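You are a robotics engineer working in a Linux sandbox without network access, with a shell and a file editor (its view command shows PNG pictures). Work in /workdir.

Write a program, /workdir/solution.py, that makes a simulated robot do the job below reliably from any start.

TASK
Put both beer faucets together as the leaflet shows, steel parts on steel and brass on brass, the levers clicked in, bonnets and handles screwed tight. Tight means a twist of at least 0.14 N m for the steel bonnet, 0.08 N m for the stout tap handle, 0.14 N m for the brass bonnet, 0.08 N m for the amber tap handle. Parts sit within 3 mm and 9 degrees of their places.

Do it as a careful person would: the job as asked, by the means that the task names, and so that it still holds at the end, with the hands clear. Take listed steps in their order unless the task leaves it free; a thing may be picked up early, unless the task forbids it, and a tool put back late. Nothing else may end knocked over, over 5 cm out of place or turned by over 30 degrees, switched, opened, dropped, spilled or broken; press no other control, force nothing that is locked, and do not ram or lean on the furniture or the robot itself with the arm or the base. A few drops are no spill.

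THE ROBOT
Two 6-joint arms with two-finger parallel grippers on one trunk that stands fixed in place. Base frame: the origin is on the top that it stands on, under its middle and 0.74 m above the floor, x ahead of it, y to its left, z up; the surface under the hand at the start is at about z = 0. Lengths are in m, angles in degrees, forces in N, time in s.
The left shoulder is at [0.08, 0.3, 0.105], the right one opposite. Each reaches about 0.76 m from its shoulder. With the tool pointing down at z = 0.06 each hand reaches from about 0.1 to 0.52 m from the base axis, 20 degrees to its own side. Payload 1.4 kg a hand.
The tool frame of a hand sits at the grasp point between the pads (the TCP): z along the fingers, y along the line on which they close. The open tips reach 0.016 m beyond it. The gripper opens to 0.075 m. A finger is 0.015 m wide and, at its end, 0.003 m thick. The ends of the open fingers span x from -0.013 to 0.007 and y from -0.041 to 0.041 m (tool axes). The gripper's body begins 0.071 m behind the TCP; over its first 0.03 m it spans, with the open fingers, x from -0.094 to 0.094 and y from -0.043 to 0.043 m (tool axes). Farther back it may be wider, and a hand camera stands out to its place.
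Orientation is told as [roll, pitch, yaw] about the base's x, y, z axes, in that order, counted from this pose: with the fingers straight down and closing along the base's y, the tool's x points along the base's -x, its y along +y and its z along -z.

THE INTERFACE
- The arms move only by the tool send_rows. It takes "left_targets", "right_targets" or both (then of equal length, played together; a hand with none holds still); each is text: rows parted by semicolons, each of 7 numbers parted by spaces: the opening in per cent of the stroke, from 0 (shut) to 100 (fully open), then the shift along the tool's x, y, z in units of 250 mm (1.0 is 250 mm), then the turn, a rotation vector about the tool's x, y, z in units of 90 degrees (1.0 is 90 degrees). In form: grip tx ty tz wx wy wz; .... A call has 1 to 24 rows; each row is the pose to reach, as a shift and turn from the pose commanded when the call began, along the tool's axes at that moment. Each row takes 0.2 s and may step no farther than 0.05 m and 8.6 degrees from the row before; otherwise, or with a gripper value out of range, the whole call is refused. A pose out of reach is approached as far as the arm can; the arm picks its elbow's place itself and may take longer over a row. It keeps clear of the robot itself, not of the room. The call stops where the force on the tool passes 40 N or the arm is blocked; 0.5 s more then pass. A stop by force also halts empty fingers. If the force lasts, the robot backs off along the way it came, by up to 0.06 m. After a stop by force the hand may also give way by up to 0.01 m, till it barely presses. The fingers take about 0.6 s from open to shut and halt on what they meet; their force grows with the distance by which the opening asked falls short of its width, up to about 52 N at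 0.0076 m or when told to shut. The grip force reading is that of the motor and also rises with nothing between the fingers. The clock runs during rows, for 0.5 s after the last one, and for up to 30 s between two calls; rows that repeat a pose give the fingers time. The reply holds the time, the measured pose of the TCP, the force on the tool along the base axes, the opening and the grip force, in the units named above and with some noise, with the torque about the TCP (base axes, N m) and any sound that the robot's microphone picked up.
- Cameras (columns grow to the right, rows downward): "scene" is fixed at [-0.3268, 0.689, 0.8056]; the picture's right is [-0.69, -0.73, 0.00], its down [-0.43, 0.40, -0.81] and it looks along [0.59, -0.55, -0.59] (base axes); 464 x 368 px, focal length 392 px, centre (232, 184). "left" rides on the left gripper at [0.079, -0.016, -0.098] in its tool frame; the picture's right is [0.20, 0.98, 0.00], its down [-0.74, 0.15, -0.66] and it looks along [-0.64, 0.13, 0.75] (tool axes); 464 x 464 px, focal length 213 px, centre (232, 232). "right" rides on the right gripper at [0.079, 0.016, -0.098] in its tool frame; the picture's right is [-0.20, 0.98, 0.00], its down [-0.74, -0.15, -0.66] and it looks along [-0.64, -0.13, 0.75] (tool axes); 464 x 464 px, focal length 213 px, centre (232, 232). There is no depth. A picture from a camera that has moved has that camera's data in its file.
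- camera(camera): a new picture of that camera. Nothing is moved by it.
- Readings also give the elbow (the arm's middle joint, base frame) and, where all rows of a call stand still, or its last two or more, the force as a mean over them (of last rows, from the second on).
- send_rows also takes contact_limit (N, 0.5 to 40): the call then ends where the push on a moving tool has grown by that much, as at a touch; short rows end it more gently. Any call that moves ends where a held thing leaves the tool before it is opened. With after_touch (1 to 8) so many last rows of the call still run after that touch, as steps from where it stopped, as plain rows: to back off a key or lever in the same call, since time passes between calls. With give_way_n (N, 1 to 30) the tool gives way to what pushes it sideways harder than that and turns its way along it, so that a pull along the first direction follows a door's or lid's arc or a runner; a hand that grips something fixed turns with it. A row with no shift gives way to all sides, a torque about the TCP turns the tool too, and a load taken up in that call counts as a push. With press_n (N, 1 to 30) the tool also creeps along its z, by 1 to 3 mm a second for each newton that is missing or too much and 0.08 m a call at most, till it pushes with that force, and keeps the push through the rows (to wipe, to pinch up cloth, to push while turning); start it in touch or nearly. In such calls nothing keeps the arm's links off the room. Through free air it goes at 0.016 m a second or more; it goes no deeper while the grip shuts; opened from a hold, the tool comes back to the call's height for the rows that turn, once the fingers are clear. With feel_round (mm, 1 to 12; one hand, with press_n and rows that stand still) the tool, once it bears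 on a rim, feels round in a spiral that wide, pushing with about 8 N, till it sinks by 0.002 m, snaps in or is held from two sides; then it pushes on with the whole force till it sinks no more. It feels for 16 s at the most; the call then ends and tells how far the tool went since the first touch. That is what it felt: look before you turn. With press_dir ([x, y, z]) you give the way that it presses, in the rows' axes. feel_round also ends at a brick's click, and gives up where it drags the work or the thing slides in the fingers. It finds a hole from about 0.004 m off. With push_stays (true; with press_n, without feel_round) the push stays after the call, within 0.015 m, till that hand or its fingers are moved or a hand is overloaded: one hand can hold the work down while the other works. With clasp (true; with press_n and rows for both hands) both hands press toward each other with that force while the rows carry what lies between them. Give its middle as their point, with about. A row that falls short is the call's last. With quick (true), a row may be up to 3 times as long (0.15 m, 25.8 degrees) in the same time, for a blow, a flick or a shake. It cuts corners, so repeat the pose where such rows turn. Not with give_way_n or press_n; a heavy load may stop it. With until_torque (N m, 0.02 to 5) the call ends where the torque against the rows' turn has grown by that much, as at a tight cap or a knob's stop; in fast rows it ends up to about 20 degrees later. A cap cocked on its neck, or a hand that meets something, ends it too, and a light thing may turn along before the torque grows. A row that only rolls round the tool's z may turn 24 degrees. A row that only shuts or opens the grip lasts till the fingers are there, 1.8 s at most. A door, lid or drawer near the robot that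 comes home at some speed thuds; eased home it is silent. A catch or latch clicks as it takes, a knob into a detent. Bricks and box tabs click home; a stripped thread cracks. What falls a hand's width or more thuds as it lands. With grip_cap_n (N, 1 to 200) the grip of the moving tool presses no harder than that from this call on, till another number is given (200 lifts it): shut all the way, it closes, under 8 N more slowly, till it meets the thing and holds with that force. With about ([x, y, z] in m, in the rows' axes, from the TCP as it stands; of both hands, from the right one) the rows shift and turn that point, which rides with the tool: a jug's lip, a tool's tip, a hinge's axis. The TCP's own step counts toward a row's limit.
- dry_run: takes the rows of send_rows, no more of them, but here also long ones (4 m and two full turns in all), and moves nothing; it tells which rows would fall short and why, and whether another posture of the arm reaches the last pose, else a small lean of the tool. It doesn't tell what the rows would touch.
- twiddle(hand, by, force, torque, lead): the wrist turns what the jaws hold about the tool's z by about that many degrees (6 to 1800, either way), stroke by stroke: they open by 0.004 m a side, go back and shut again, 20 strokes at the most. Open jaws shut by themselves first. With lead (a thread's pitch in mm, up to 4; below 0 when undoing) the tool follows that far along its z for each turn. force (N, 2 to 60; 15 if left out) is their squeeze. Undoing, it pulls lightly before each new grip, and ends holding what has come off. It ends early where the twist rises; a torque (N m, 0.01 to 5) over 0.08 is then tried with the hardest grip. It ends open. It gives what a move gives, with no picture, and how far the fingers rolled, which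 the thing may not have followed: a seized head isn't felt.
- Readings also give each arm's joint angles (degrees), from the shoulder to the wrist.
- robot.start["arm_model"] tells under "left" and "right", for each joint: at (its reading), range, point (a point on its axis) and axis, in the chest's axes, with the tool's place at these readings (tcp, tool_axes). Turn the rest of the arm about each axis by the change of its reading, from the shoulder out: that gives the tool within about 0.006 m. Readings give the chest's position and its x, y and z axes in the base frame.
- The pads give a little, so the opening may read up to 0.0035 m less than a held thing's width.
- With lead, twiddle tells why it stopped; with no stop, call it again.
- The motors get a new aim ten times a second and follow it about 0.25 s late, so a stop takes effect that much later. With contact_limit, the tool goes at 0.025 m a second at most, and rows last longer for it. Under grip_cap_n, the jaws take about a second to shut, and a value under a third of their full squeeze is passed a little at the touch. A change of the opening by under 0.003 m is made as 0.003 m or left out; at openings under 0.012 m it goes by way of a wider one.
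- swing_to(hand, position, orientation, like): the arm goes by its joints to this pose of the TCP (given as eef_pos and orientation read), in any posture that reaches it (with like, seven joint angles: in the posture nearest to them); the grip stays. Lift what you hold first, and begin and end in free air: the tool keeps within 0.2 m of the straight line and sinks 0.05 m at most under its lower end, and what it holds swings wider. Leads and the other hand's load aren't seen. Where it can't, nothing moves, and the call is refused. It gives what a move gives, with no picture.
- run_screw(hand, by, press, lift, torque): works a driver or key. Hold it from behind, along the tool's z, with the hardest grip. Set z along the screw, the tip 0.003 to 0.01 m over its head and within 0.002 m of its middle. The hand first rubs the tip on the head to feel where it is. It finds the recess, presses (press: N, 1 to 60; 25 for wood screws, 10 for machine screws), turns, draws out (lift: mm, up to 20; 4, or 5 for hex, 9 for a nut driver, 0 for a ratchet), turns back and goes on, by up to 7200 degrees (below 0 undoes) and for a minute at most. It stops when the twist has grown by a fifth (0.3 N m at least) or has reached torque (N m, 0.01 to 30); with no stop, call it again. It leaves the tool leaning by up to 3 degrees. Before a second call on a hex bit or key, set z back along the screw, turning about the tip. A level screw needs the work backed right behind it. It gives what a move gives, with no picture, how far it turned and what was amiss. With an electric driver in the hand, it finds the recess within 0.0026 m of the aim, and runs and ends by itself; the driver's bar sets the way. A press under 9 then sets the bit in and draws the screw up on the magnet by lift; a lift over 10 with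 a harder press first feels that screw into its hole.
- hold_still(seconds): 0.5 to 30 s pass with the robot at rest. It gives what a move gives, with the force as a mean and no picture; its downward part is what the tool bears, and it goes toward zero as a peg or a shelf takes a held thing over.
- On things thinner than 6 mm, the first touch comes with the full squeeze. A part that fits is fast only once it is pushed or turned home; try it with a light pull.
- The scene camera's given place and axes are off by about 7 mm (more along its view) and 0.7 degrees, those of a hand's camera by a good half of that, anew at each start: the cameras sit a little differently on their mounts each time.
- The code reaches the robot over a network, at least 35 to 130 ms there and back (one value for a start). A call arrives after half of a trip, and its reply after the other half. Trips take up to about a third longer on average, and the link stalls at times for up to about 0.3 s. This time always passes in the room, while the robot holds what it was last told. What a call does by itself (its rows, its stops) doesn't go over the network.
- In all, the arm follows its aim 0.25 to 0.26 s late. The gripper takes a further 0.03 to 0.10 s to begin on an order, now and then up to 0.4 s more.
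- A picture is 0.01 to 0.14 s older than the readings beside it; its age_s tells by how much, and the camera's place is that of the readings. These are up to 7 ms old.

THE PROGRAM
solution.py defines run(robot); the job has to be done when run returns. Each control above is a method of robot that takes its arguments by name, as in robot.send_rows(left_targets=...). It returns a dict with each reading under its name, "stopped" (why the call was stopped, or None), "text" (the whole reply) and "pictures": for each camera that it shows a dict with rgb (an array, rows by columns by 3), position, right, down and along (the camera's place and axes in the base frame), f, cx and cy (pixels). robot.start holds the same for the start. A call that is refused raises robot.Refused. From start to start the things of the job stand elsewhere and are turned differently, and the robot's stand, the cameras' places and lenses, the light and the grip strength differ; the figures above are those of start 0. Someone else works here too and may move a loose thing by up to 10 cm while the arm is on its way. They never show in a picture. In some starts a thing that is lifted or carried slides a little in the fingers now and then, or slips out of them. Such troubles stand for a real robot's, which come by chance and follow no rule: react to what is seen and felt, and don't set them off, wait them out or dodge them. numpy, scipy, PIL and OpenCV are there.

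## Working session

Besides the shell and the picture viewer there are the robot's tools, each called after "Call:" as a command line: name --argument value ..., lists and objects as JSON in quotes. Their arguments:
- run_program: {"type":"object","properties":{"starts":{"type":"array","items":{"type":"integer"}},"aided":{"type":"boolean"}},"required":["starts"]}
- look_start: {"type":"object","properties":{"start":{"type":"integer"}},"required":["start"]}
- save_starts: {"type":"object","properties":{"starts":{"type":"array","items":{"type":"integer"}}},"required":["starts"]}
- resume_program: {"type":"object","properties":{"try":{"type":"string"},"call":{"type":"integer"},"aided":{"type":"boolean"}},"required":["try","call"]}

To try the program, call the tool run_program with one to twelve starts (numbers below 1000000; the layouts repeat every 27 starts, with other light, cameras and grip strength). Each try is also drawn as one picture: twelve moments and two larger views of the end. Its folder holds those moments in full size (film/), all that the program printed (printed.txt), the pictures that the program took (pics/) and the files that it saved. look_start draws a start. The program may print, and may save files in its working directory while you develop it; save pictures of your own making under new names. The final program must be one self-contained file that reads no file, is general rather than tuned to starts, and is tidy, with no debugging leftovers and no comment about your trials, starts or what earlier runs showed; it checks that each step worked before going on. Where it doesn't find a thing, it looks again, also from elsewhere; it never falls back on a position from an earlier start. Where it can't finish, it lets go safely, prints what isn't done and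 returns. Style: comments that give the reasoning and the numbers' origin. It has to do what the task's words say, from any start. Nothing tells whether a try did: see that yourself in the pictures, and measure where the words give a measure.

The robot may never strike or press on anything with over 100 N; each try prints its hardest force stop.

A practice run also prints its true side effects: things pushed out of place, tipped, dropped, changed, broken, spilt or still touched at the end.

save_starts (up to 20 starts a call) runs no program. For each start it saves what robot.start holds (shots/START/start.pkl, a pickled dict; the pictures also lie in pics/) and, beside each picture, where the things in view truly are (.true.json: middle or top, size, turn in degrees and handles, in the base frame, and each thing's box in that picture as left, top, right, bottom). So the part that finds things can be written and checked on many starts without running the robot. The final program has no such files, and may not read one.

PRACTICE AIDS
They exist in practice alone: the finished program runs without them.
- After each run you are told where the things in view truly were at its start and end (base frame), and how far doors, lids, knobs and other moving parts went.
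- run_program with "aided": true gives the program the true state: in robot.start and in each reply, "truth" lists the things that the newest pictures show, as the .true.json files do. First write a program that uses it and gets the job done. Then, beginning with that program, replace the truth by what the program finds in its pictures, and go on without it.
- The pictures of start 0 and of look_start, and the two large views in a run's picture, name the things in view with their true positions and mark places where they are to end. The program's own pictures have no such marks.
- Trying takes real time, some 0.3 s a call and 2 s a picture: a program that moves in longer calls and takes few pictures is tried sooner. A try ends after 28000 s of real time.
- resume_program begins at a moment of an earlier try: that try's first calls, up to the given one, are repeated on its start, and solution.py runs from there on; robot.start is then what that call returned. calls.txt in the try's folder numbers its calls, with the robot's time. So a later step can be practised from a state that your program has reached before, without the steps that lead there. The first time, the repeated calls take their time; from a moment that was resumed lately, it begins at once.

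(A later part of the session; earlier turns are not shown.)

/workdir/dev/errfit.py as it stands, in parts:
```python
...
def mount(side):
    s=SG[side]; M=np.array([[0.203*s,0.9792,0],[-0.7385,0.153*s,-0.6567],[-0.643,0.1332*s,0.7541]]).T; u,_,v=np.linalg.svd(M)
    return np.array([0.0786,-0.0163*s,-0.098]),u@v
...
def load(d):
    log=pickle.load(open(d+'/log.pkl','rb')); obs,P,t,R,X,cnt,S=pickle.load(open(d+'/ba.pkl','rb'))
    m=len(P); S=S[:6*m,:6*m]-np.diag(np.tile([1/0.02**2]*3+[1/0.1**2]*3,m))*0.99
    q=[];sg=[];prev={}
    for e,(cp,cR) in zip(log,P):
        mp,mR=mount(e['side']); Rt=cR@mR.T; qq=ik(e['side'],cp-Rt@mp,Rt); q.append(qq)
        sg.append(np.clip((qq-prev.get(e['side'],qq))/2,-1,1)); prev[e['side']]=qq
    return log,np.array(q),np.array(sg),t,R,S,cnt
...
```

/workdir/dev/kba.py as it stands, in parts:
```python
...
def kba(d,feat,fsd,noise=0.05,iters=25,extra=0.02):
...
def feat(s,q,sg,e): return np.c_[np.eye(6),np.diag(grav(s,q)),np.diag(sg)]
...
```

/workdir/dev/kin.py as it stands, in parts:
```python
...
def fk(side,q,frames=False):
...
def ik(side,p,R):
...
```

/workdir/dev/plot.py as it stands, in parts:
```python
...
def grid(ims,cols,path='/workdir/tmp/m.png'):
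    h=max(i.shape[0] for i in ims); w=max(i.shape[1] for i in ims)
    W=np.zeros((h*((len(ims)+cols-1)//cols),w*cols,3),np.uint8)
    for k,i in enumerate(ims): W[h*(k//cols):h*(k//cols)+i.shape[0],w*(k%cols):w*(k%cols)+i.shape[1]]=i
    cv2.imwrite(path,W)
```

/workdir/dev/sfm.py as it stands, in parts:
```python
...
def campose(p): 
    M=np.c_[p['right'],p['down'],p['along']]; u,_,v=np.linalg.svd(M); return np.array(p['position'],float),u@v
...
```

View /workdir/tmp/m.png

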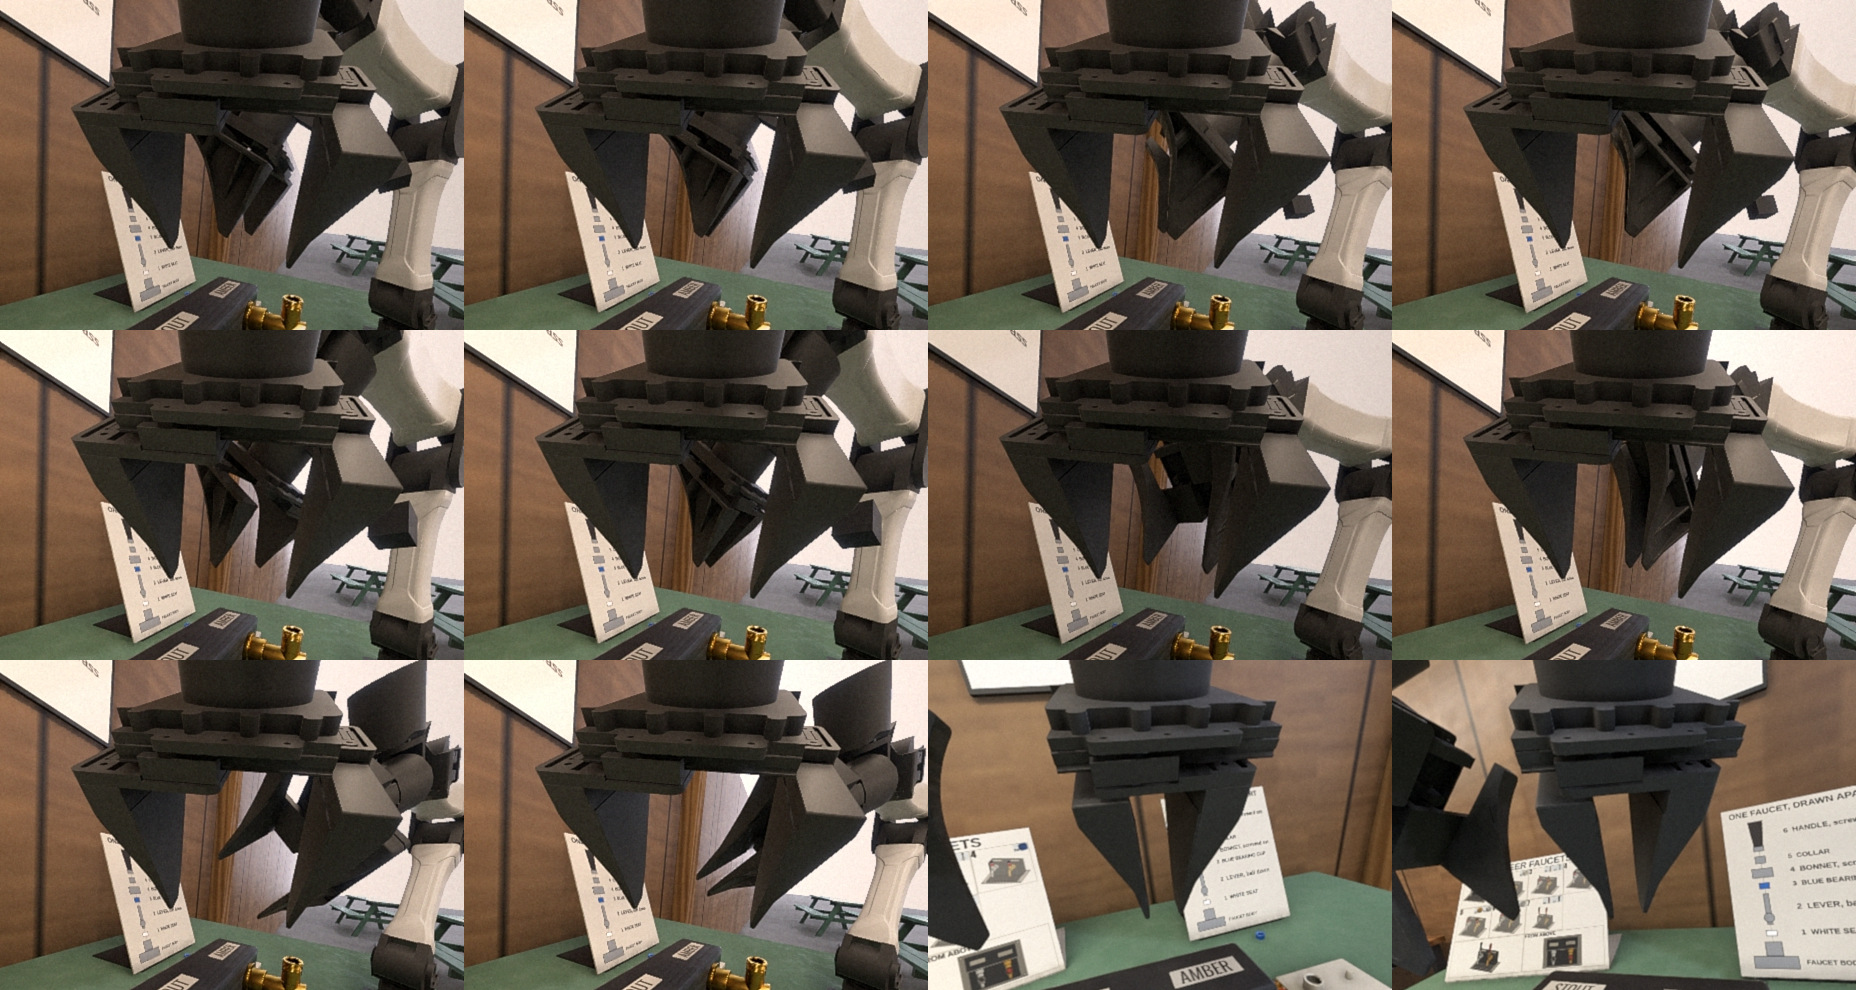

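```bash
cd /workdir
cat > dev/g1.py <<'E'
import sys; sys.path.insert(0,'/workdir/dev')
from kba import *
from plot import *
def calib(n):
    o=pickle.load(open(f'/workdir/runs/005_start{n}/kba.pkl','rb')); return {'left':o['th'][:o['na']],'right':o['th'][o['na']:2*o['na']]}
def poses(e,cal):
    s=e['side']; y=cal[s]; cp,cR=campose(e['pic']); mp,mR=mount(s); Rt=cR@mR.T; q=ik(s,cp-Rt@mp,Rt)
    p,Rt=fk(s,q+feat(s,q,np.zeros(6),e)@y[6:]); return p,Rt,p+Rt@(mp+y[:3]*1e-3),Rt@Rot.from_rotvec(np.radians(y[3:6])).as_matrix()@mR
def rect(rgb,t,R,p,Rt,y,k=6):
    x,z=np.meshgrid(np.arange(-100*k//2,70*k//2)/k*2e-3,np.arange(-90*k//2,30*k//2)/k*2e-3); X=np.stack([x,0*x+y,z],-1)@Rt.T+p
    c=(X-t)@R; im=cv2.remap(rgb,(F*c[...,0]/c[...,2]+231.5).astype('f4'),(F*c[...,1]/c[...,2]+231.5).astype('f4'),cv2.INTER_CUBIC)[...,::-1]
    im=(255*(im/255)**0.6).astype('u1')
    for a in range(-100,70,10):
        for b in range(-90,30,10): cv2.circle(im,((a+100)*k//2,(b+90)*k//2),2 if a==b==0 else 1,(0,0,255) if a==0 or b==0 else (0,255,255),-1)
    return im
if __name__=='__main__':
    cal=calib(1); log=pickle.load(open('/workdir/runs/008_start1/log.pkl','rb')); O=[e for e in log if e['tag']=='other']; ims=[]
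    for k in (0,2,3,4):
        l,r=O[2*k],O[2*k+1]; p,Rt,_,_=poses(r,cal); _,_,t,R=poses(l,cal); ims.append(rect(l['pic']['rgb'],t,R,p,Rt,r['rep']['right_grip_width']/2))
    e=[e for e in log if e['side']=='right'][0]; p,Rt,t,R=poses(e,cal)
    for s in(1,-1): ims.append(rect(e['pic']['rgb'],t,R,p,Rt,s*0.0375))
    grid(ims,3)
E
python3 dev/g1.py
```

```text
(no output)
```

View /workdir/tmp/m.png

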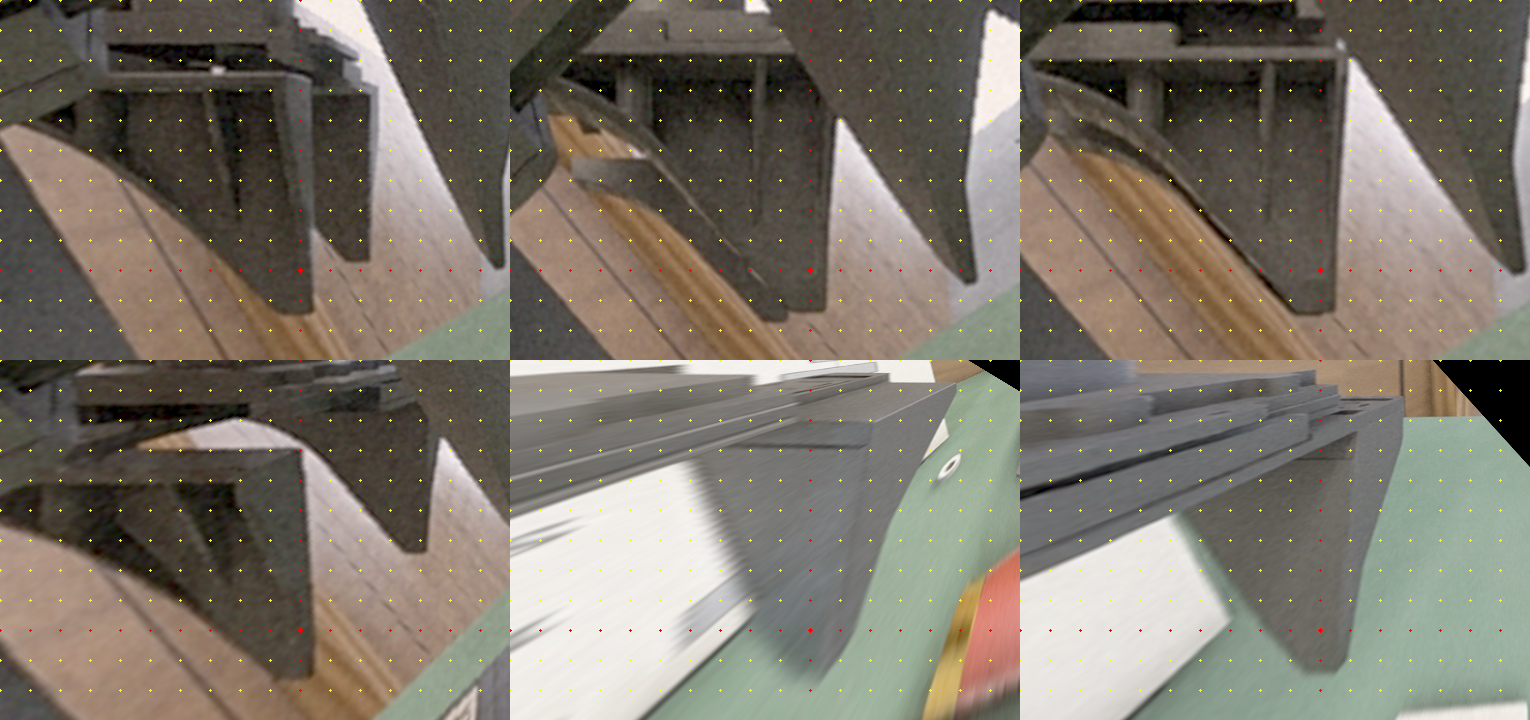

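```bash
cd /workdir; python3 - <<'E'
import sys; sys.path.insert(0,'/workdir/dev')
from g1 import *
log=pickle.load(open('/workdir/runs/008_start1/log.pkl','rb'))
L=[e for e in log if e['side']=='left' and e['tag']=='own']; print([e['rep']['left_grip_width'] for e in L])
ims=[]
for k in (5,7):
    im=cv2.resize(L[k]['pic']['rgb'][180:464,30:430,::-1],None,fx=2.4,fy=2.4,interpolation=cv2.INTER_CUBIC); im=(255*(im/255)**0.6).astype('u1')
    for a in range(40,430,20):
        for b in range(180,464,20):
            q=(int((a+.5-30)*2.4),int((b+.5-180)*2.4)); cv2.circle(im,q,1,(0,255,255),-1)
            if b==180: cv2.putText(im,str(a),(q[0]-10,12),0,0.35,(0,0,255))
            if a==40: cv2.putText(im,str(b),(0,q[1]+4),0,0.35,(0,0,255))
    ims.append(im)
grid(ims,2)
E
```

```text
[0.075, 0.0499, 0.0251, 0.0, 0.0747, 0.0747, 0.0496, 0.0248, 0.0, 0.075, 0.075, 0.0499, 0.0248, 0.0, 0.075]
```

View /workdir/tmp/m.png

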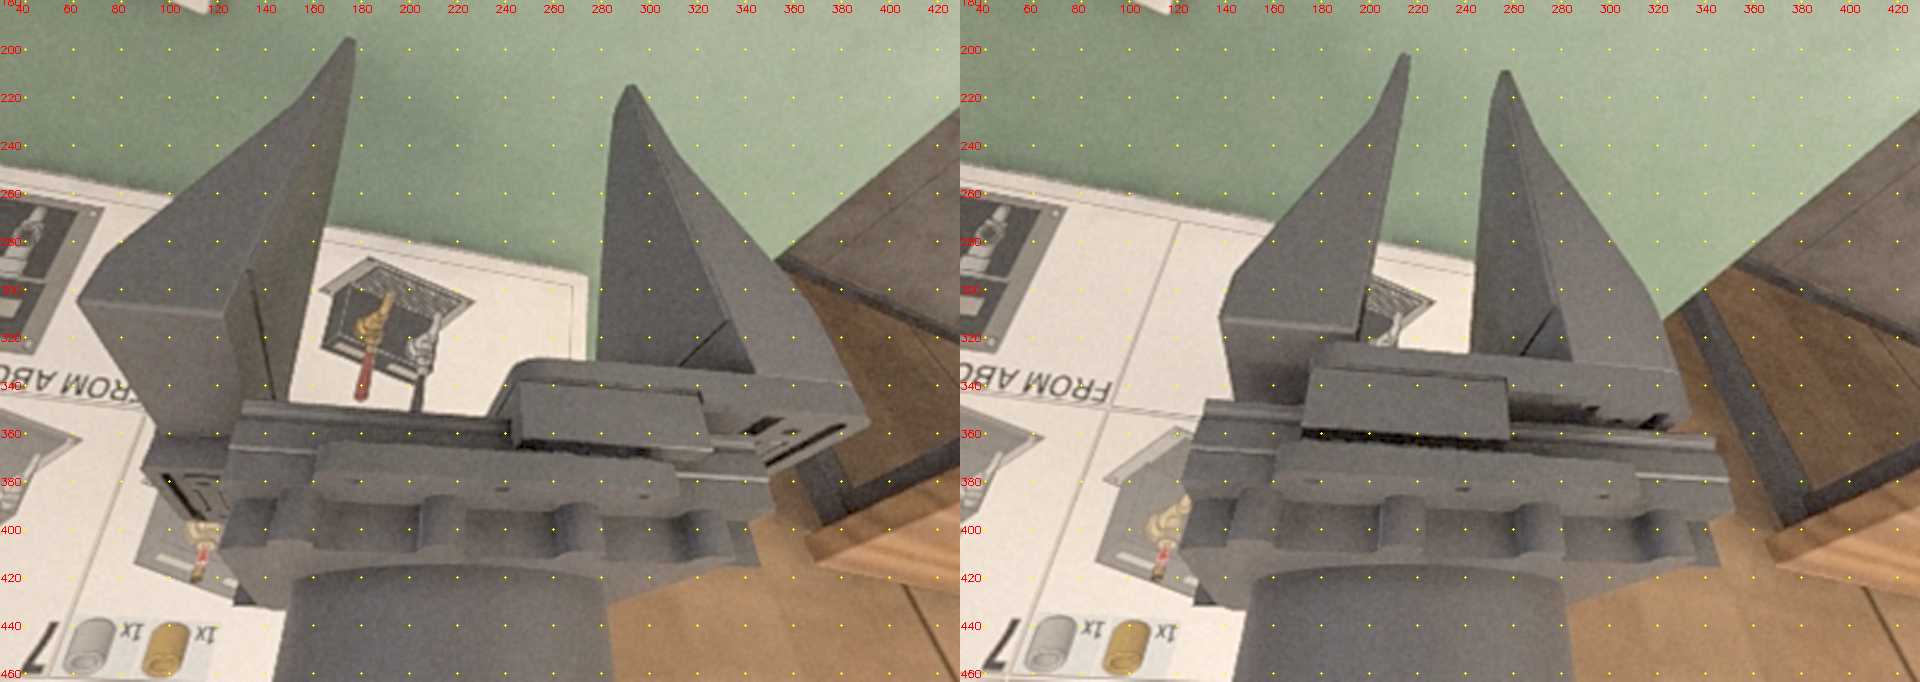

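```bash
mkdir -p /workdir/src; cd /workdir; cat > src/a_kin.py <<'E'
import cv2
import numpy as np
from scipy.optimize import least_squares
from scipy.spatial.transform import Rotation

MM, DEG = 1e-3, np.pi / 180
UP = np.array([0.0, 0.0, 1.0])


# ======================================================================================
# Geometry
# ======================================================================================

def unit(v):
    return v / np.linalg.norm(v, axis=-1, keepdims=True)


def turn(axis, angle):
    """Rotation matrices about the x (0), y (1) or z (2) axis; angle may be an array."""
    cos, sin = np.cos(angle), np.sin(angle)
    i, j = (axis + 1) % 3, (axis + 2) % 3
    m = np.zeros(np.shape(angle) + (3, 3))
    m[..., axis, axis] = 1
    m[..., i, i] = m[..., j, j] = cos
    m[..., j, i], m[..., i, j] = sin, -sin
    return m


def from_rotvec(v):
    return Rotation.from_rotvec(v).as_matrix()


def to_rotvec(m):
    return Rotation.from_matrix(m).as_rotvec()


def heading(angle):
    """Level unit vectors at these angles from the base's x."""
    return np.stack([np.cos(angle), np.sin(angle), np.zeros(np.shape(angle))], -1)


def azimuth(v):
    return np.arctan2(v[..., 1], v[..., 0])


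def wrap(angle):
    return (angle + np.pi) % (2 * np.pi) - np.pi


def level_distance(a, b):
    return np.linalg.norm((np.asarray(a) - b)[..., :2], axis=-1)


FINGERS_DOWN = np.diag([-1.0, 1.0, -1.0])


def tool_axes(facing, lean, bank=0.0):
    """Tool axes with the fingers leaning from straight down toward the azimuth `facing`.

    The hand camera trails behind; the jaws close along a level line unless banked.
    """
    return turn(2, facing) @ turn(0, bank) @ turn(1, -np.asarray(lean)) @ FINGERS_DOWN


# ======================================================================================
# Arm kinematics. Lengths and ranges are those of robot.start["arm_model"]; `side` is +1
# for the left arm and -1 for its mirror image, the right one.
# ======================================================================================

UPPER_ARM, FOREARM, ELBOW_BEND, WRIST = 0.264, 0.2522, 13.76 * DEG, 0.074
TCP_FROM_WRIST = np.array([0.044, 0.0, 0.1662])
JOINT_MIN = np.array([-148, -88, 2, -88, 2, -118]) * DEG
JOINT_MAX = np.array([173, 118, 175, 88, 178, 118]) * DEG


def arm_foot(side):
    return np.array([0.06, 0.3 * side, 0.105])


def chain(side, q):
    """Joint places (shoulder, elbow, wrist pitch, wrist yaw), TCP and tool axes for q."""
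    yaw = turn(2, -side * q[..., 0])
    shoulder = arm_foot(side) + 0.02 * yaw[..., 0]
    elbow = shoulder + UPPER_ARM * (yaw @ turn(1, q[..., 1]))[..., 2]
    pitch = elbow + FOREARM * (yaw @ turn(1, q[..., 1] + q[..., 2] - ELBOW_BEND))[..., 2]
    link = yaw @ turn(1, q[..., 1] + q[..., 2] + q[..., 3])
    wrist = pitch + WRIST * link[..., 2]
    axes = link @ turn(0, -side * (q[..., 4] - np.pi / 2)) @ turn(2, -side * q[..., 5])
    return (shoulder, elbow, pitch, wrist), wrist + axes @ TCP_FROM_WRIST, axes


def forward(side, q):
    return chain(side, np.asarray(q))[1:]


def inverse(side, tcp, axes):
    """Joint angles for tool poses (elbow up); NaN where the arm is too short."""
    wrist = tcp - axes @ TCP_FROM_WRIST - arm_foot(side)
    yaw = azimuth(wrist)
    local = turn(2, -yaw) @ axes
    sway = np.arcsin(np.clip(-local[..., 1, 2], -1, 1))
    pitch = np.arctan2(local[..., 0, 2], local[..., 2, 2]) % (2 * np.pi)
    rest = turn(0, -sway) @ turn(1, -pitch) @ local
    roll = np.arctan2(rest[..., 1, 0], rest[..., 0, 0])
    out = np.hypot(wrist[..., 0], wrist[..., 1]) - 0.02 - WRIST * np.sin(pitch)
    up = wrist[..., 2] - WRIST * np.cos(pitch)
    cos = (out**2 + up**2 - UPPER_ARM**2 - FOREARM**2) / (2 * UPPER_ARM * FOREARM)
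    bend = np.arccos(np.where(abs(cos) <= 1, cos, np.nan))
    shoulder = np.arctan2(out, up) - np.arctan2(FOREARM * np.sin(bend),
                                                UPPER_ARM + FOREARM * np.cos(bend))
    elbow = bend + ELBOW_BEND
    return np.stack([-side * yaw, shoulder, elbow, pitch - shoulder - elbow,
                     np.pi / 2 - side * sway, -side * roll], -1)


def joint_room(q):
    """How far the nearest joint is from its end; negative where q can't be reached."""
    return np.nan_to_num(np.minimum(q - JOINT_MIN, JOINT_MAX - q).min(-1), nan=-1.0)


# The links give under their own weight beyond the motors' encoders. Link masses (kg) are
# rough; the give per N m of each joint is scaled to them by camera measurement.
LINK_MASS = (1.4, 1.0, 0.45, 0.9)
JOINT_GIVE = np.array([0.0, 0.04, 0.11, 0.53, 1.0, 0.0]) * DEG


def sag(side, q):
    """Angles by which gravity turns the links beyond their motors."""
    joints, _, axes = chain(side, q)
    yaw = turn(2, -side * q[..., 0])
    sway_axis = -side * (yaw @ turn(1, q[..., 1] + q[..., 2] + q[..., 3]))[..., 0]
    masses = [(a + b) / 2 for a, b in zip(joints, joints[1:])] + [joints[3] + 0.06 * axes[..., 2]]
    torque = np.zeros(q.shape)
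    for j, axis in enumerate([yaw[..., 1]] * 3 + [sway_axis]):
        moment = sum(kg * (at - joints[j]) for kg, at in zip(LINK_MASS[j:], masses[j:]))
        torque[..., j + 1] = 9.81 * (moment[..., 0] * axis[..., 1] - moment[..., 1] * axis[..., 0])
    return JOINT_GIVE * torque


def camera_mount(side, error=np.zeros(6)):
    """A hand camera's place and axes (right, down, along) in the tool frame.

    `error` is its shift and turn from the nominal mount that the interface states.
    """
    along = unit(np.array([-0.643, 0.1332 * side, 0.7541]))
    right = unit(np.array([along[1], -along[0], 0.0]))
    axes = np.stack([right, np.cross(along, right), along], 1)
    return np.array([0.0786, -0.0163 * side, -0.098]) + error[:3], from_rotvec(error[3:]) @ axes
E
cat > src/b_edges.py <<'E'


# ======================================================================================
# Pictures and edge fitting
# ======================================================================================

class View:
    """A picture, with the place and axes (right, down, along) of its camera."""

    def __init__(self, picture):
        self.rgb = np.asarray(picture["rgb"], np.float32)
        self.f = picture["f"]
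        # cx and cy count from the picture's corner, array indices from a pixel's middle.
        self.centre = np.array([picture["cx"], picture["cy"]]) - 0.5
        self.place = np.array(picture["position"], float)
        told = np.stack([picture["right"], picture["down"], picture["along"]], 1)
        self.axes = Rotation.from_matrix(told).as_matrix()
        self.blocked = np.zeros(self.rgb.shape[:2], np.uint8)

    def pixels(self, points, pose=None):
        place, axes = pose or (self.place, self.axes)
        local = (points - place) @ axes
        return self.centre + self.f * local[..., :2] / np.maximum(local[..., 2:], 1e-4)

    def rays(self, pixels):
        flat = (np.asarray(pixels, float) - self.centre) / self.f
        return unit(np.concatenate([flat, np.ones(flat.shape[:-1] + (1,))], -1) @ self.axes.T)

    def on_level(self, pixels, z):
        rays = self.rays(pixels)
        return self.place + rays * (z - self.place[2]) / np.minimum(rays[..., 2:], -1e-3)

    def shows(self, pixels, border=3):
        """Whether these pixels lie in the picture and off the camera's own gripper."""
        size = np.array(self.rgb.shape[1::-1])
        inside = ((pixels >= border) & (pixels <= size - 1 - border)).all(-1)
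        index = np.clip(np.nan_to_num(pixels), 0, size - 1).round().astype(int)
        return inside & (self.blocked[index[..., 1], index[..., 0]] == 0)


def sample(image, pixels):
    """Interpolated values of an image at an array of pixels."""
    flat = np.clip(pixels.reshape(-1, 2), -9, 9999).astype(np.float32)
    width = 4096  # cv2.remap takes only maps with sides under 32767
    grid = np.resize(flat, (len(flat) // width + 1, min(width, len(flat)), 2))
    values = cv2.remap(image, grid, None, cv2.INTER_LINEAR, borderMode=cv2.BORDER_REPLICATE)
    return values.reshape((-1,) + image.shape[2:])[:len(flat)].reshape(
        pixels.shape[:-1] + image.shape[2:])


def find_edges(image, pixels, normals, reach, polarity):
    """Offset (px) and height of the best colour step along each normal within `reach`.

    Polarity +1 asks for a step to brighter along the normal, -1 to darker, 0 for either.
    """
    steps = np.arange(-reach - 1.25, reach + 1.3, 0.5)
    tangents = normals[:, ::-1] * [1, -1]
    line = pixels[:, None] + steps[:, None] * normals[:, None]
    profile = sum(sample(image, line + k * tangents[:, None]) for k in (-1, 0, 1)) / 3
    rise = profile[:, 3:] - profile[:, :-3]
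    offsets = (steps[3:] + steps[:-3]) / 2
    height = np.linalg.norm(rise, axis=-1)
    height *= polarity[:, None] * rise.sum(-1) >= 0
    peak = (height[:, 1:-1] >= height[:, :-2]) & (height[:, 1:-1] >= height[:, 2:])
    # A step of 60 levels is a sure edge: beyond that only nearness counts.
    merit = peak * np.tanh(height[:, 1:-1] / 60) * np.exp(-(offsets[1:-1] / reach)**2)
    best = merit.argmax(1)
    rows = np.arange(len(pixels))
    low, top, high = (height[rows, best + k] for k in range(3))
    between = np.clip(0.5 * (low - high) / np.minimum(low - 2 * top + high, -1e-6), -0.5, 0.5)
    return offsets[best + 1] + 0.5 * between, top * peak[rows, best]


class Edges:
    """Points on a model's edges, with the edges' directions and the way out of the body."""

    def __init__(self, points, tangents, outward, polarity=0):
        self.points = np.asarray(points, float)
        self.tangents = np.broadcast_to(tangents, self.points.shape)
        self.outward = np.broadcast_to(outward, self.points.shape)
        self.polarity = np.broadcast_to(polarity, len(self.points))

    def __getitem__(self, keep):
        return Edges(self.points[keep], self.tangents[keep], self.outward[keep],
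                     self.polarity[keep])

    @staticmethod
    def join(parts):
        return Edges(*(np.concatenate([getattr(part, name) for part in parts])
                       for name in ("points", "tangents", "outward", "polarity")))

    @staticmethod
    def line(a, b, outward, polarity=0, spacing=4 * MM):
        a, b = np.asarray(a, float), np.asarray(b, float)
        count = max(1, round(np.linalg.norm(b - a) / spacing))
        share = (np.arange(count)[:, None] + 0.5) / count
        return Edges(a + share * (b - a), unit(b - a), outward, polarity)

    def moved(self, place, axes):
        return Edges(self.points @ axes.T + place, self.tangents @ axes.T,
                     self.outward @ axes.T, self.polarity)

    def in_picture(self, view, pose=None):
        """Pixels of the points, and the edges' outward normals in the picture."""
        pixels = view.pixels(self.points, pose)
        along = unit(view.pixels(self.points + 1e-4 * self.tangents, pose) - pixels + 1e-12)
        normals = along[:, ::-1] * [1, -1]
        out = view.pixels(self.points + 1e-4 * self.outward, pose) - pixels
        return pixels, normals * np.where((normals * out).sum(1) < 0, -1, 1)[:, None]


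class Fit:
    """Result of fit_edges: parameters, what the pictures tell of them, and how well it fits."""

    def __init__(self, x, information, share, count):
        self.x, self.information, self.share, self.count = x, information, share, count


EDGE_NOISE = 0.6  # px; twice the scatter of single points, as neighbours err alike
EDGE_FLOOR = 14.0  # colour levels; steps below that drown in the cameras' grain


def fit_edges(model, spread, reaches, start=None):
    """Fits parameters so that a model's edges lie on those in one or more pictures.

    model(x) gives a list of (view, camera pose or None, Edges, function of x that gives the
    pixels of those same edge points). Parameters have zero mean and the given spread.
    """
    spread = np.asarray(spread, float)
    x = np.zeros(len(spread)) if start is None else np.array(start, float)
    information, share, count = np.zeros((len(x), len(x))), 0.0, 0
    for reach in reaches:
        slopes, gaps, heights = [], [], []
        for view, pose, edges, pixels_at in model(x):
            pixels, normals = edges.in_picture(view, pose)
            seen = view.shows(pixels)
            if seen.sum() < 3:
                continue
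            pixels, normals = pixels[seen], normals[seen]
            gap, height = find_edges(view.rgb, pixels, normals, reach, edges.polarity[seen])
            height *= view.shows(pixels + gap[:, None] * normals)
            slopes.append(np.stack([((pixels_at(x + 1e-6 * e)[seen] - pixels) * normals).sum(1)
                                    for e in np.eye(len(x))], 1) / 1e-6)
            gaps.append(gap)
            heights.append(height)
        if not gaps:
            break
        slope, gap, height = np.concatenate(slopes), np.concatenate(gaps), np.concatenate(heights)
        trust = np.clip(height / EDGE_FLOOR - 0.5, 0, 1) / EDGE_NOISE**2
        step = np.zeros(len(x))
        for scale in np.geomspace(reach, max(0.7, reach / 5), 5):
            weight = trust / (1 + ((gap - slope @ step) / scale)**2)**2
            information = slope.T @ (slope * weight[:, None])
            step = np.linalg.solve(information + np.diag(spread**-2),
                                   slope.T @ (weight * gap) - x * spread**-2)
        x = x + step
        good = (abs(gap - slope @ step) < 0.8) & (height > EDGE_FLOOR)
        share, count = good.mean(), good.sum()
    return Fit(x, information, share, count)
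E
cat > dev/gfit.py <<'E'
import sys; sys.path.insert(0,'/workdir/dev')
import g1,pickle
from plot import grid
for f in ('a_kin','b_edges'): exec(open(f'/workdir/src/{f}.py').read())
np.set_printoptions(precision=2,suppress=True,linewidth=170)
# polylines in the left gripper; (finger sign, [(px75, px25)...], outward y)
ann=[(-1,[((173.5,195.3),(213.5,201.5)),((153,222),(200,230)),((73,286),(144,293)),((61.5,304),(137.5,311))]),
     (1,[((294.7,215),(258.5,209)),((312,244),(272,239)),((365,304),(317,299)),((380,337),(328,333)),((391.5,356),(334,352))]),
     (1,[((291,215),(255,209)),((285,229),(250,222)),((278,330),(242.5,326))]),
     (-1,[((177.5,195.5),(217,202.5))])]
cal=g1.calib(1); y=cal['left']; err=np.r_[y[:3]*MM,y[3:6]*DEG]; place,axes=camera_mount(1,err)
for s,pl in ann:
    for a,b in pl:
        A=np.zeros((3,3)); r=np.zeros(3)
        for px,w in((a,.0747),(b,.0248)):
            d=unit(axes@np.r_[(np.array(px)-231.5)/212.9,1]); Q=np.eye(3)-np.outer(d,d); A+=Q; r+=Q@(place-[0,s*w/2,0])
        print(s,np.linalg.solve(A,r)*1e3)
E
python3 dev/gfit.py
```

```text
-1 [ 5.76 -2.85 13.9 ]
-1 [  4.24  -8.29 -12.38]
-1 [  6.11 -25.06 -54.87]
-1 [  5.64 -25.26 -61.81]
1 [ 6.11  1.82 13.42]
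1 [ 2.83  8.7  -9.6 ]
1 [  1.97  25.54 -46.13]
1 [ -0.63  27.25 -60.43]
1 [  2.95  24.58 -69.3 ]
1 [ 5.07 -0.18 14.28]
1 [-4.15 -1.5  10.84]
1 [-55.76   3.65 -35.46]
-1 [ 5.39 -0.53 14.46]
```

```bash
cd /workdir; cat > dev/gfit.py <<'E'
import sys; sys.path.insert(0,'/workdir/dev')
import g1,pickle
from plot import grid
for f in ('a_kin','b_edges'): exec(open(f'/workdir/src/{f}.py').read())
np.set_printoptions(precision=2,suppress=True,linewidth=170)
LINES=np.array([[(5.5,2.8,12),(4.2,7.6,-8)],[(4,9.8,-14),(5,23,-47)],[(-10,0,11.5),(-36,0,-16)],[(3.5,0,14.3),(-6.5,0,14.3)],[(5.1,0,12),(7.5,0,-35)],[(5.2,0.6,14.3),(5.2,1.8,14.3)]])*MM
OUT=np.array([(0,1,0),(0,1,0),(-1,-1,0),(0,-1,1),(0,-1,0),(0,0,1)],float)
def edges(lines,w,cam):
    P=[]
    for s in (-1,1):
        inner=s*cam[1]<w/2   # camera sees the inner face
        far=abs(cam[1]-s*w/2)>0.006
        for k,(l,o) in enumerate(zip(lines,OUT)):
            if k in(2,3) and not(inner and far): continue
            if k==4 and (inner or not far): continue
            if k in(2,3,4) and w<0.02: continue
            f=lambda p:p*[1,s,1]+[0,s*w/2,0]
            n=[8,14,12,3,14,1][k]; sh=((np.arange(n)+.5)/n)[:,None]
            P.append(Edges(f(l[0])+sh*(f(l[1])-f(l[0])),unit(f(l[1])-f(l[0])),o*[1,s,1],1))
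    return Edges.join(P)
D=[];M0=[]
for n in (1,2,6):
    cal=g1.calib(n); log=pickle.load(open(f'/workdir/runs/008_start{n}/log.pkl','rb'))
    for side,s in(('left',1),('right',-1)):
        y=cal[side]; M0.append(np.r_[y[:3]*MM,y[3:6]*DEG])
        D+=[(len(M0)-1,s,View(e['pic']),e['rep'][side+'_grip_width']) for e in log if e['side']==side and e['tag']=='own'][:10]
FREE=np.ones_like(LINES)*0.002; FREE[2:5,:,1]=1e-6; FREE[3,:,0]=1e-6; FREE[5,:,1]=1e-6
def mnt(x,k):
    m=x[36+7*k:43+7*k]; e=M0[k]+m[:6]; e=e+m[6]*np.array([0,0.0786+0.044,0,0,0,1]); return e
def model(x):
    out=[]
    for k,s,v,w in D:
        cam=camera_mount(s,mnt(x,k))[0]
        def px(x,k=k,s=s,v=v,w=w,cam=cam): return v.pixels(edges(LINES+x[:36].reshape(6,2,3),w,cam).points,camera_mount(s,mnt(x,k)))
        out.append((v,camera_mount(s,mnt(x,k)),edges(LINES+x[:36].reshape(6,2,3),w,cam),px))
    return out
sp=np.r_[FREE.ravel(),np.tile([.0004,.0003,.0003,.04*DEG,.04*DEG,.02*DEG,1*DEG],6)]
r=fit_edges(model,sp,[7,4,2,1.5]); print(r.share,r.count); L=LINES+r.x[:36].reshape(6,2,3); print(L.reshape(6,6)*1e3)
for k in range(6): print(r.x[36+7*k:43+7*k]/np.r_[[MM]*3,[DEG]*4],mnt(r.x,k)/np.r_[[MM]*3,[DEG]*3])
ims=[]
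for i in (5,7,16,18,55,57):
    v,pose,E,_=model(r.x)[i]; p,n=E.in_picture(v,pose); g,h=find_edges(v.rgb,p,n,1.5,E.polarity); print(np.median(g),g.std())
    im=cv2.resize(v.rgb.astype('u1')[170:340,80:380,::-1],None,fx=2,fy=2,interpolation=cv2.INTER_CUBIC)
    for q,gg in zip(p,g): cv2.circle(im,tuple(((q+.5-[80,170])*2).astype(int)),1,(0,255,0) if abs(gg)<.4 else (0,0,255),-1)
    ims.append(im)
grid(ims,3)
E
time python3 dev/gfit.py
```

```text
0.8404070488955075 3386
[[  6.72   2.55  11.94   6.46   6.39  -8.24]
 [  6.87   7.59 -14.83   7.55  20.73 -47.86]
 [ -9.11  -0.    10.86 -31.02   0.   -19.59]
 [  3.5    0.    14.67  -6.5   -0.    13.96]
 [  3.86   0.    12.03   4.66   0.   -34.92]
 [  5.59   0.6   14.77   5.59   1.8   14.77]]
[ 0.32  0.63 -0.07 -0.   -0.01 -0.01 -0.44] [ 4.04 -2.68 -1.6  -0.12 -0.66  0.09]
[ 0.22 -0.21 -0.3   0.    0.01  0.    0.55] [ 3.11  3.23 -0.79 -0.01 -0.01  0.57]
[ 0.11  0.08  0.43  0.01  0.01 -0.   -0.36] [ 3.12  0.93 -1.81  0.21  0.04 -0.73]
[ 0.04 -0.3  -1.01  0.02 -0.02  0.    0.16] [ 0.25 -1.39  2.06  0.06 -0.01  0.49]
[ 0.16  0.57  0.14 -0.01  0.01 -0.01  0.15] [ 2.42  1.12 -1.6  -0.12  0.14  0.11]
[-1.31 -0.49  0.92 -0.04 -0.01  0.    0.4 ] [ 4.86  4.53 -8.26  0.15 -0.32  0.24]
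-0.006447314051911235 0.3696984013707209
0.09886086732149124 0.7221543207417495
0.14560845494270325 0.2856739246418242
-0.9984268305124715 0.43015860715754906
-0.008253951789811254 0.25745847576205094
0.19438983500003815 0.613452383989383
real	0m7.003s
user	0m7.253s
sys	0m0.336s
```

View /workdir/tmp/m.png

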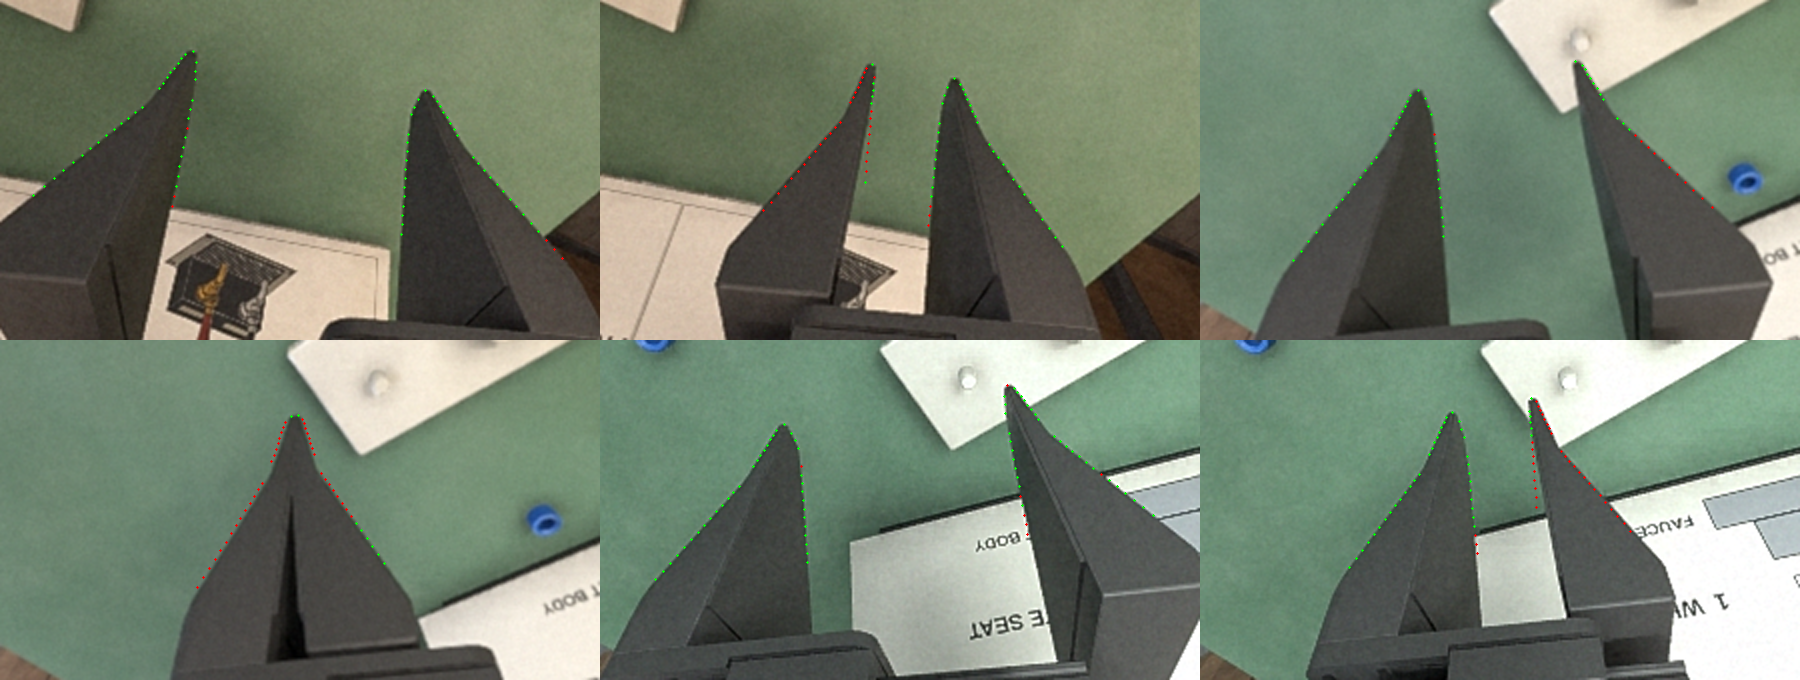

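```bash
cd /workdir; sed -i 's/FREE\[2:5,:,1\]=1e-6; //; s/and e\[.tag.\]==.own.\]\[:10\]/and e["tag"]=="own" and e["rep"][side+"_grip_width"]>0.01][:8]/; s/for i in (5,7,16,18,55,57)/for i in (4,6,13,14,44,46)/; s/\[(5.1,0,12),(7.5,0,-35)\]/[(5.1,0,12),(7,1.6,-35)]/; s/(-36,0,-16)/(-36,1,-16)/' dev/gfit.py; python3 dev/gfit.py
```

```text
0.9707903780068728 3390
[[  5.67   3.25  12.08   5.64   6.89  -8.13]
 [  5.82   8.43 -14.56   5.91  22.1  -47.37]
 [ -9.    -0.2   10.57 -34.54   1.15 -17.33]
 [  3.5    0.15  15.05  -6.5    0.06  14.44]
 [  4.89  -0.49  11.96   6.8    2.16 -34.98]
 [  5.57   0.6   14.7    5.57   1.8   14.7 ]]
[ 0.4   0.38 -0.12  0.01 -0.01 -0.   -0.13] [ 4.12 -2.27 -1.66 -0.11 -0.66  0.41]
[ 0.25  0.09 -0.3   0.02  0.01 -0.    0.3 ] [ 3.13  2.99 -0.8   0.01 -0.    0.32]
[ 0.1  -0.14  0.45  0.    0.01  0.   -0.13] [ 3.11  1.21 -1.79  0.2   0.04 -0.49]
[ 0.06 -0.11 -1.05 -0.01 -0.02  0.   -0.2 ] [ 0.27 -1.97  2.02  0.02 -0.01  0.13]
[ 0.16  0.35  0.14 -0.01  0.01 -0.    0.42] [ 2.43  1.46 -1.6  -0.12  0.14  0.38]
[-1.26 -0.18  0.92 -0.02 -0.01  0.    0.12] [ 4.91  4.24 -8.26  0.17 -0.32 -0.03]
0.025402836501598358 0.35176151883254086
0.003021575277671218 0.14973743916960275
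0.05886674299836159 0.11258788668577908
-0.018810808658599854 0.1638246159758812
0.018170304596424103 0.14609622244529433
-0.0128172030672431 0.2269029892265659
```

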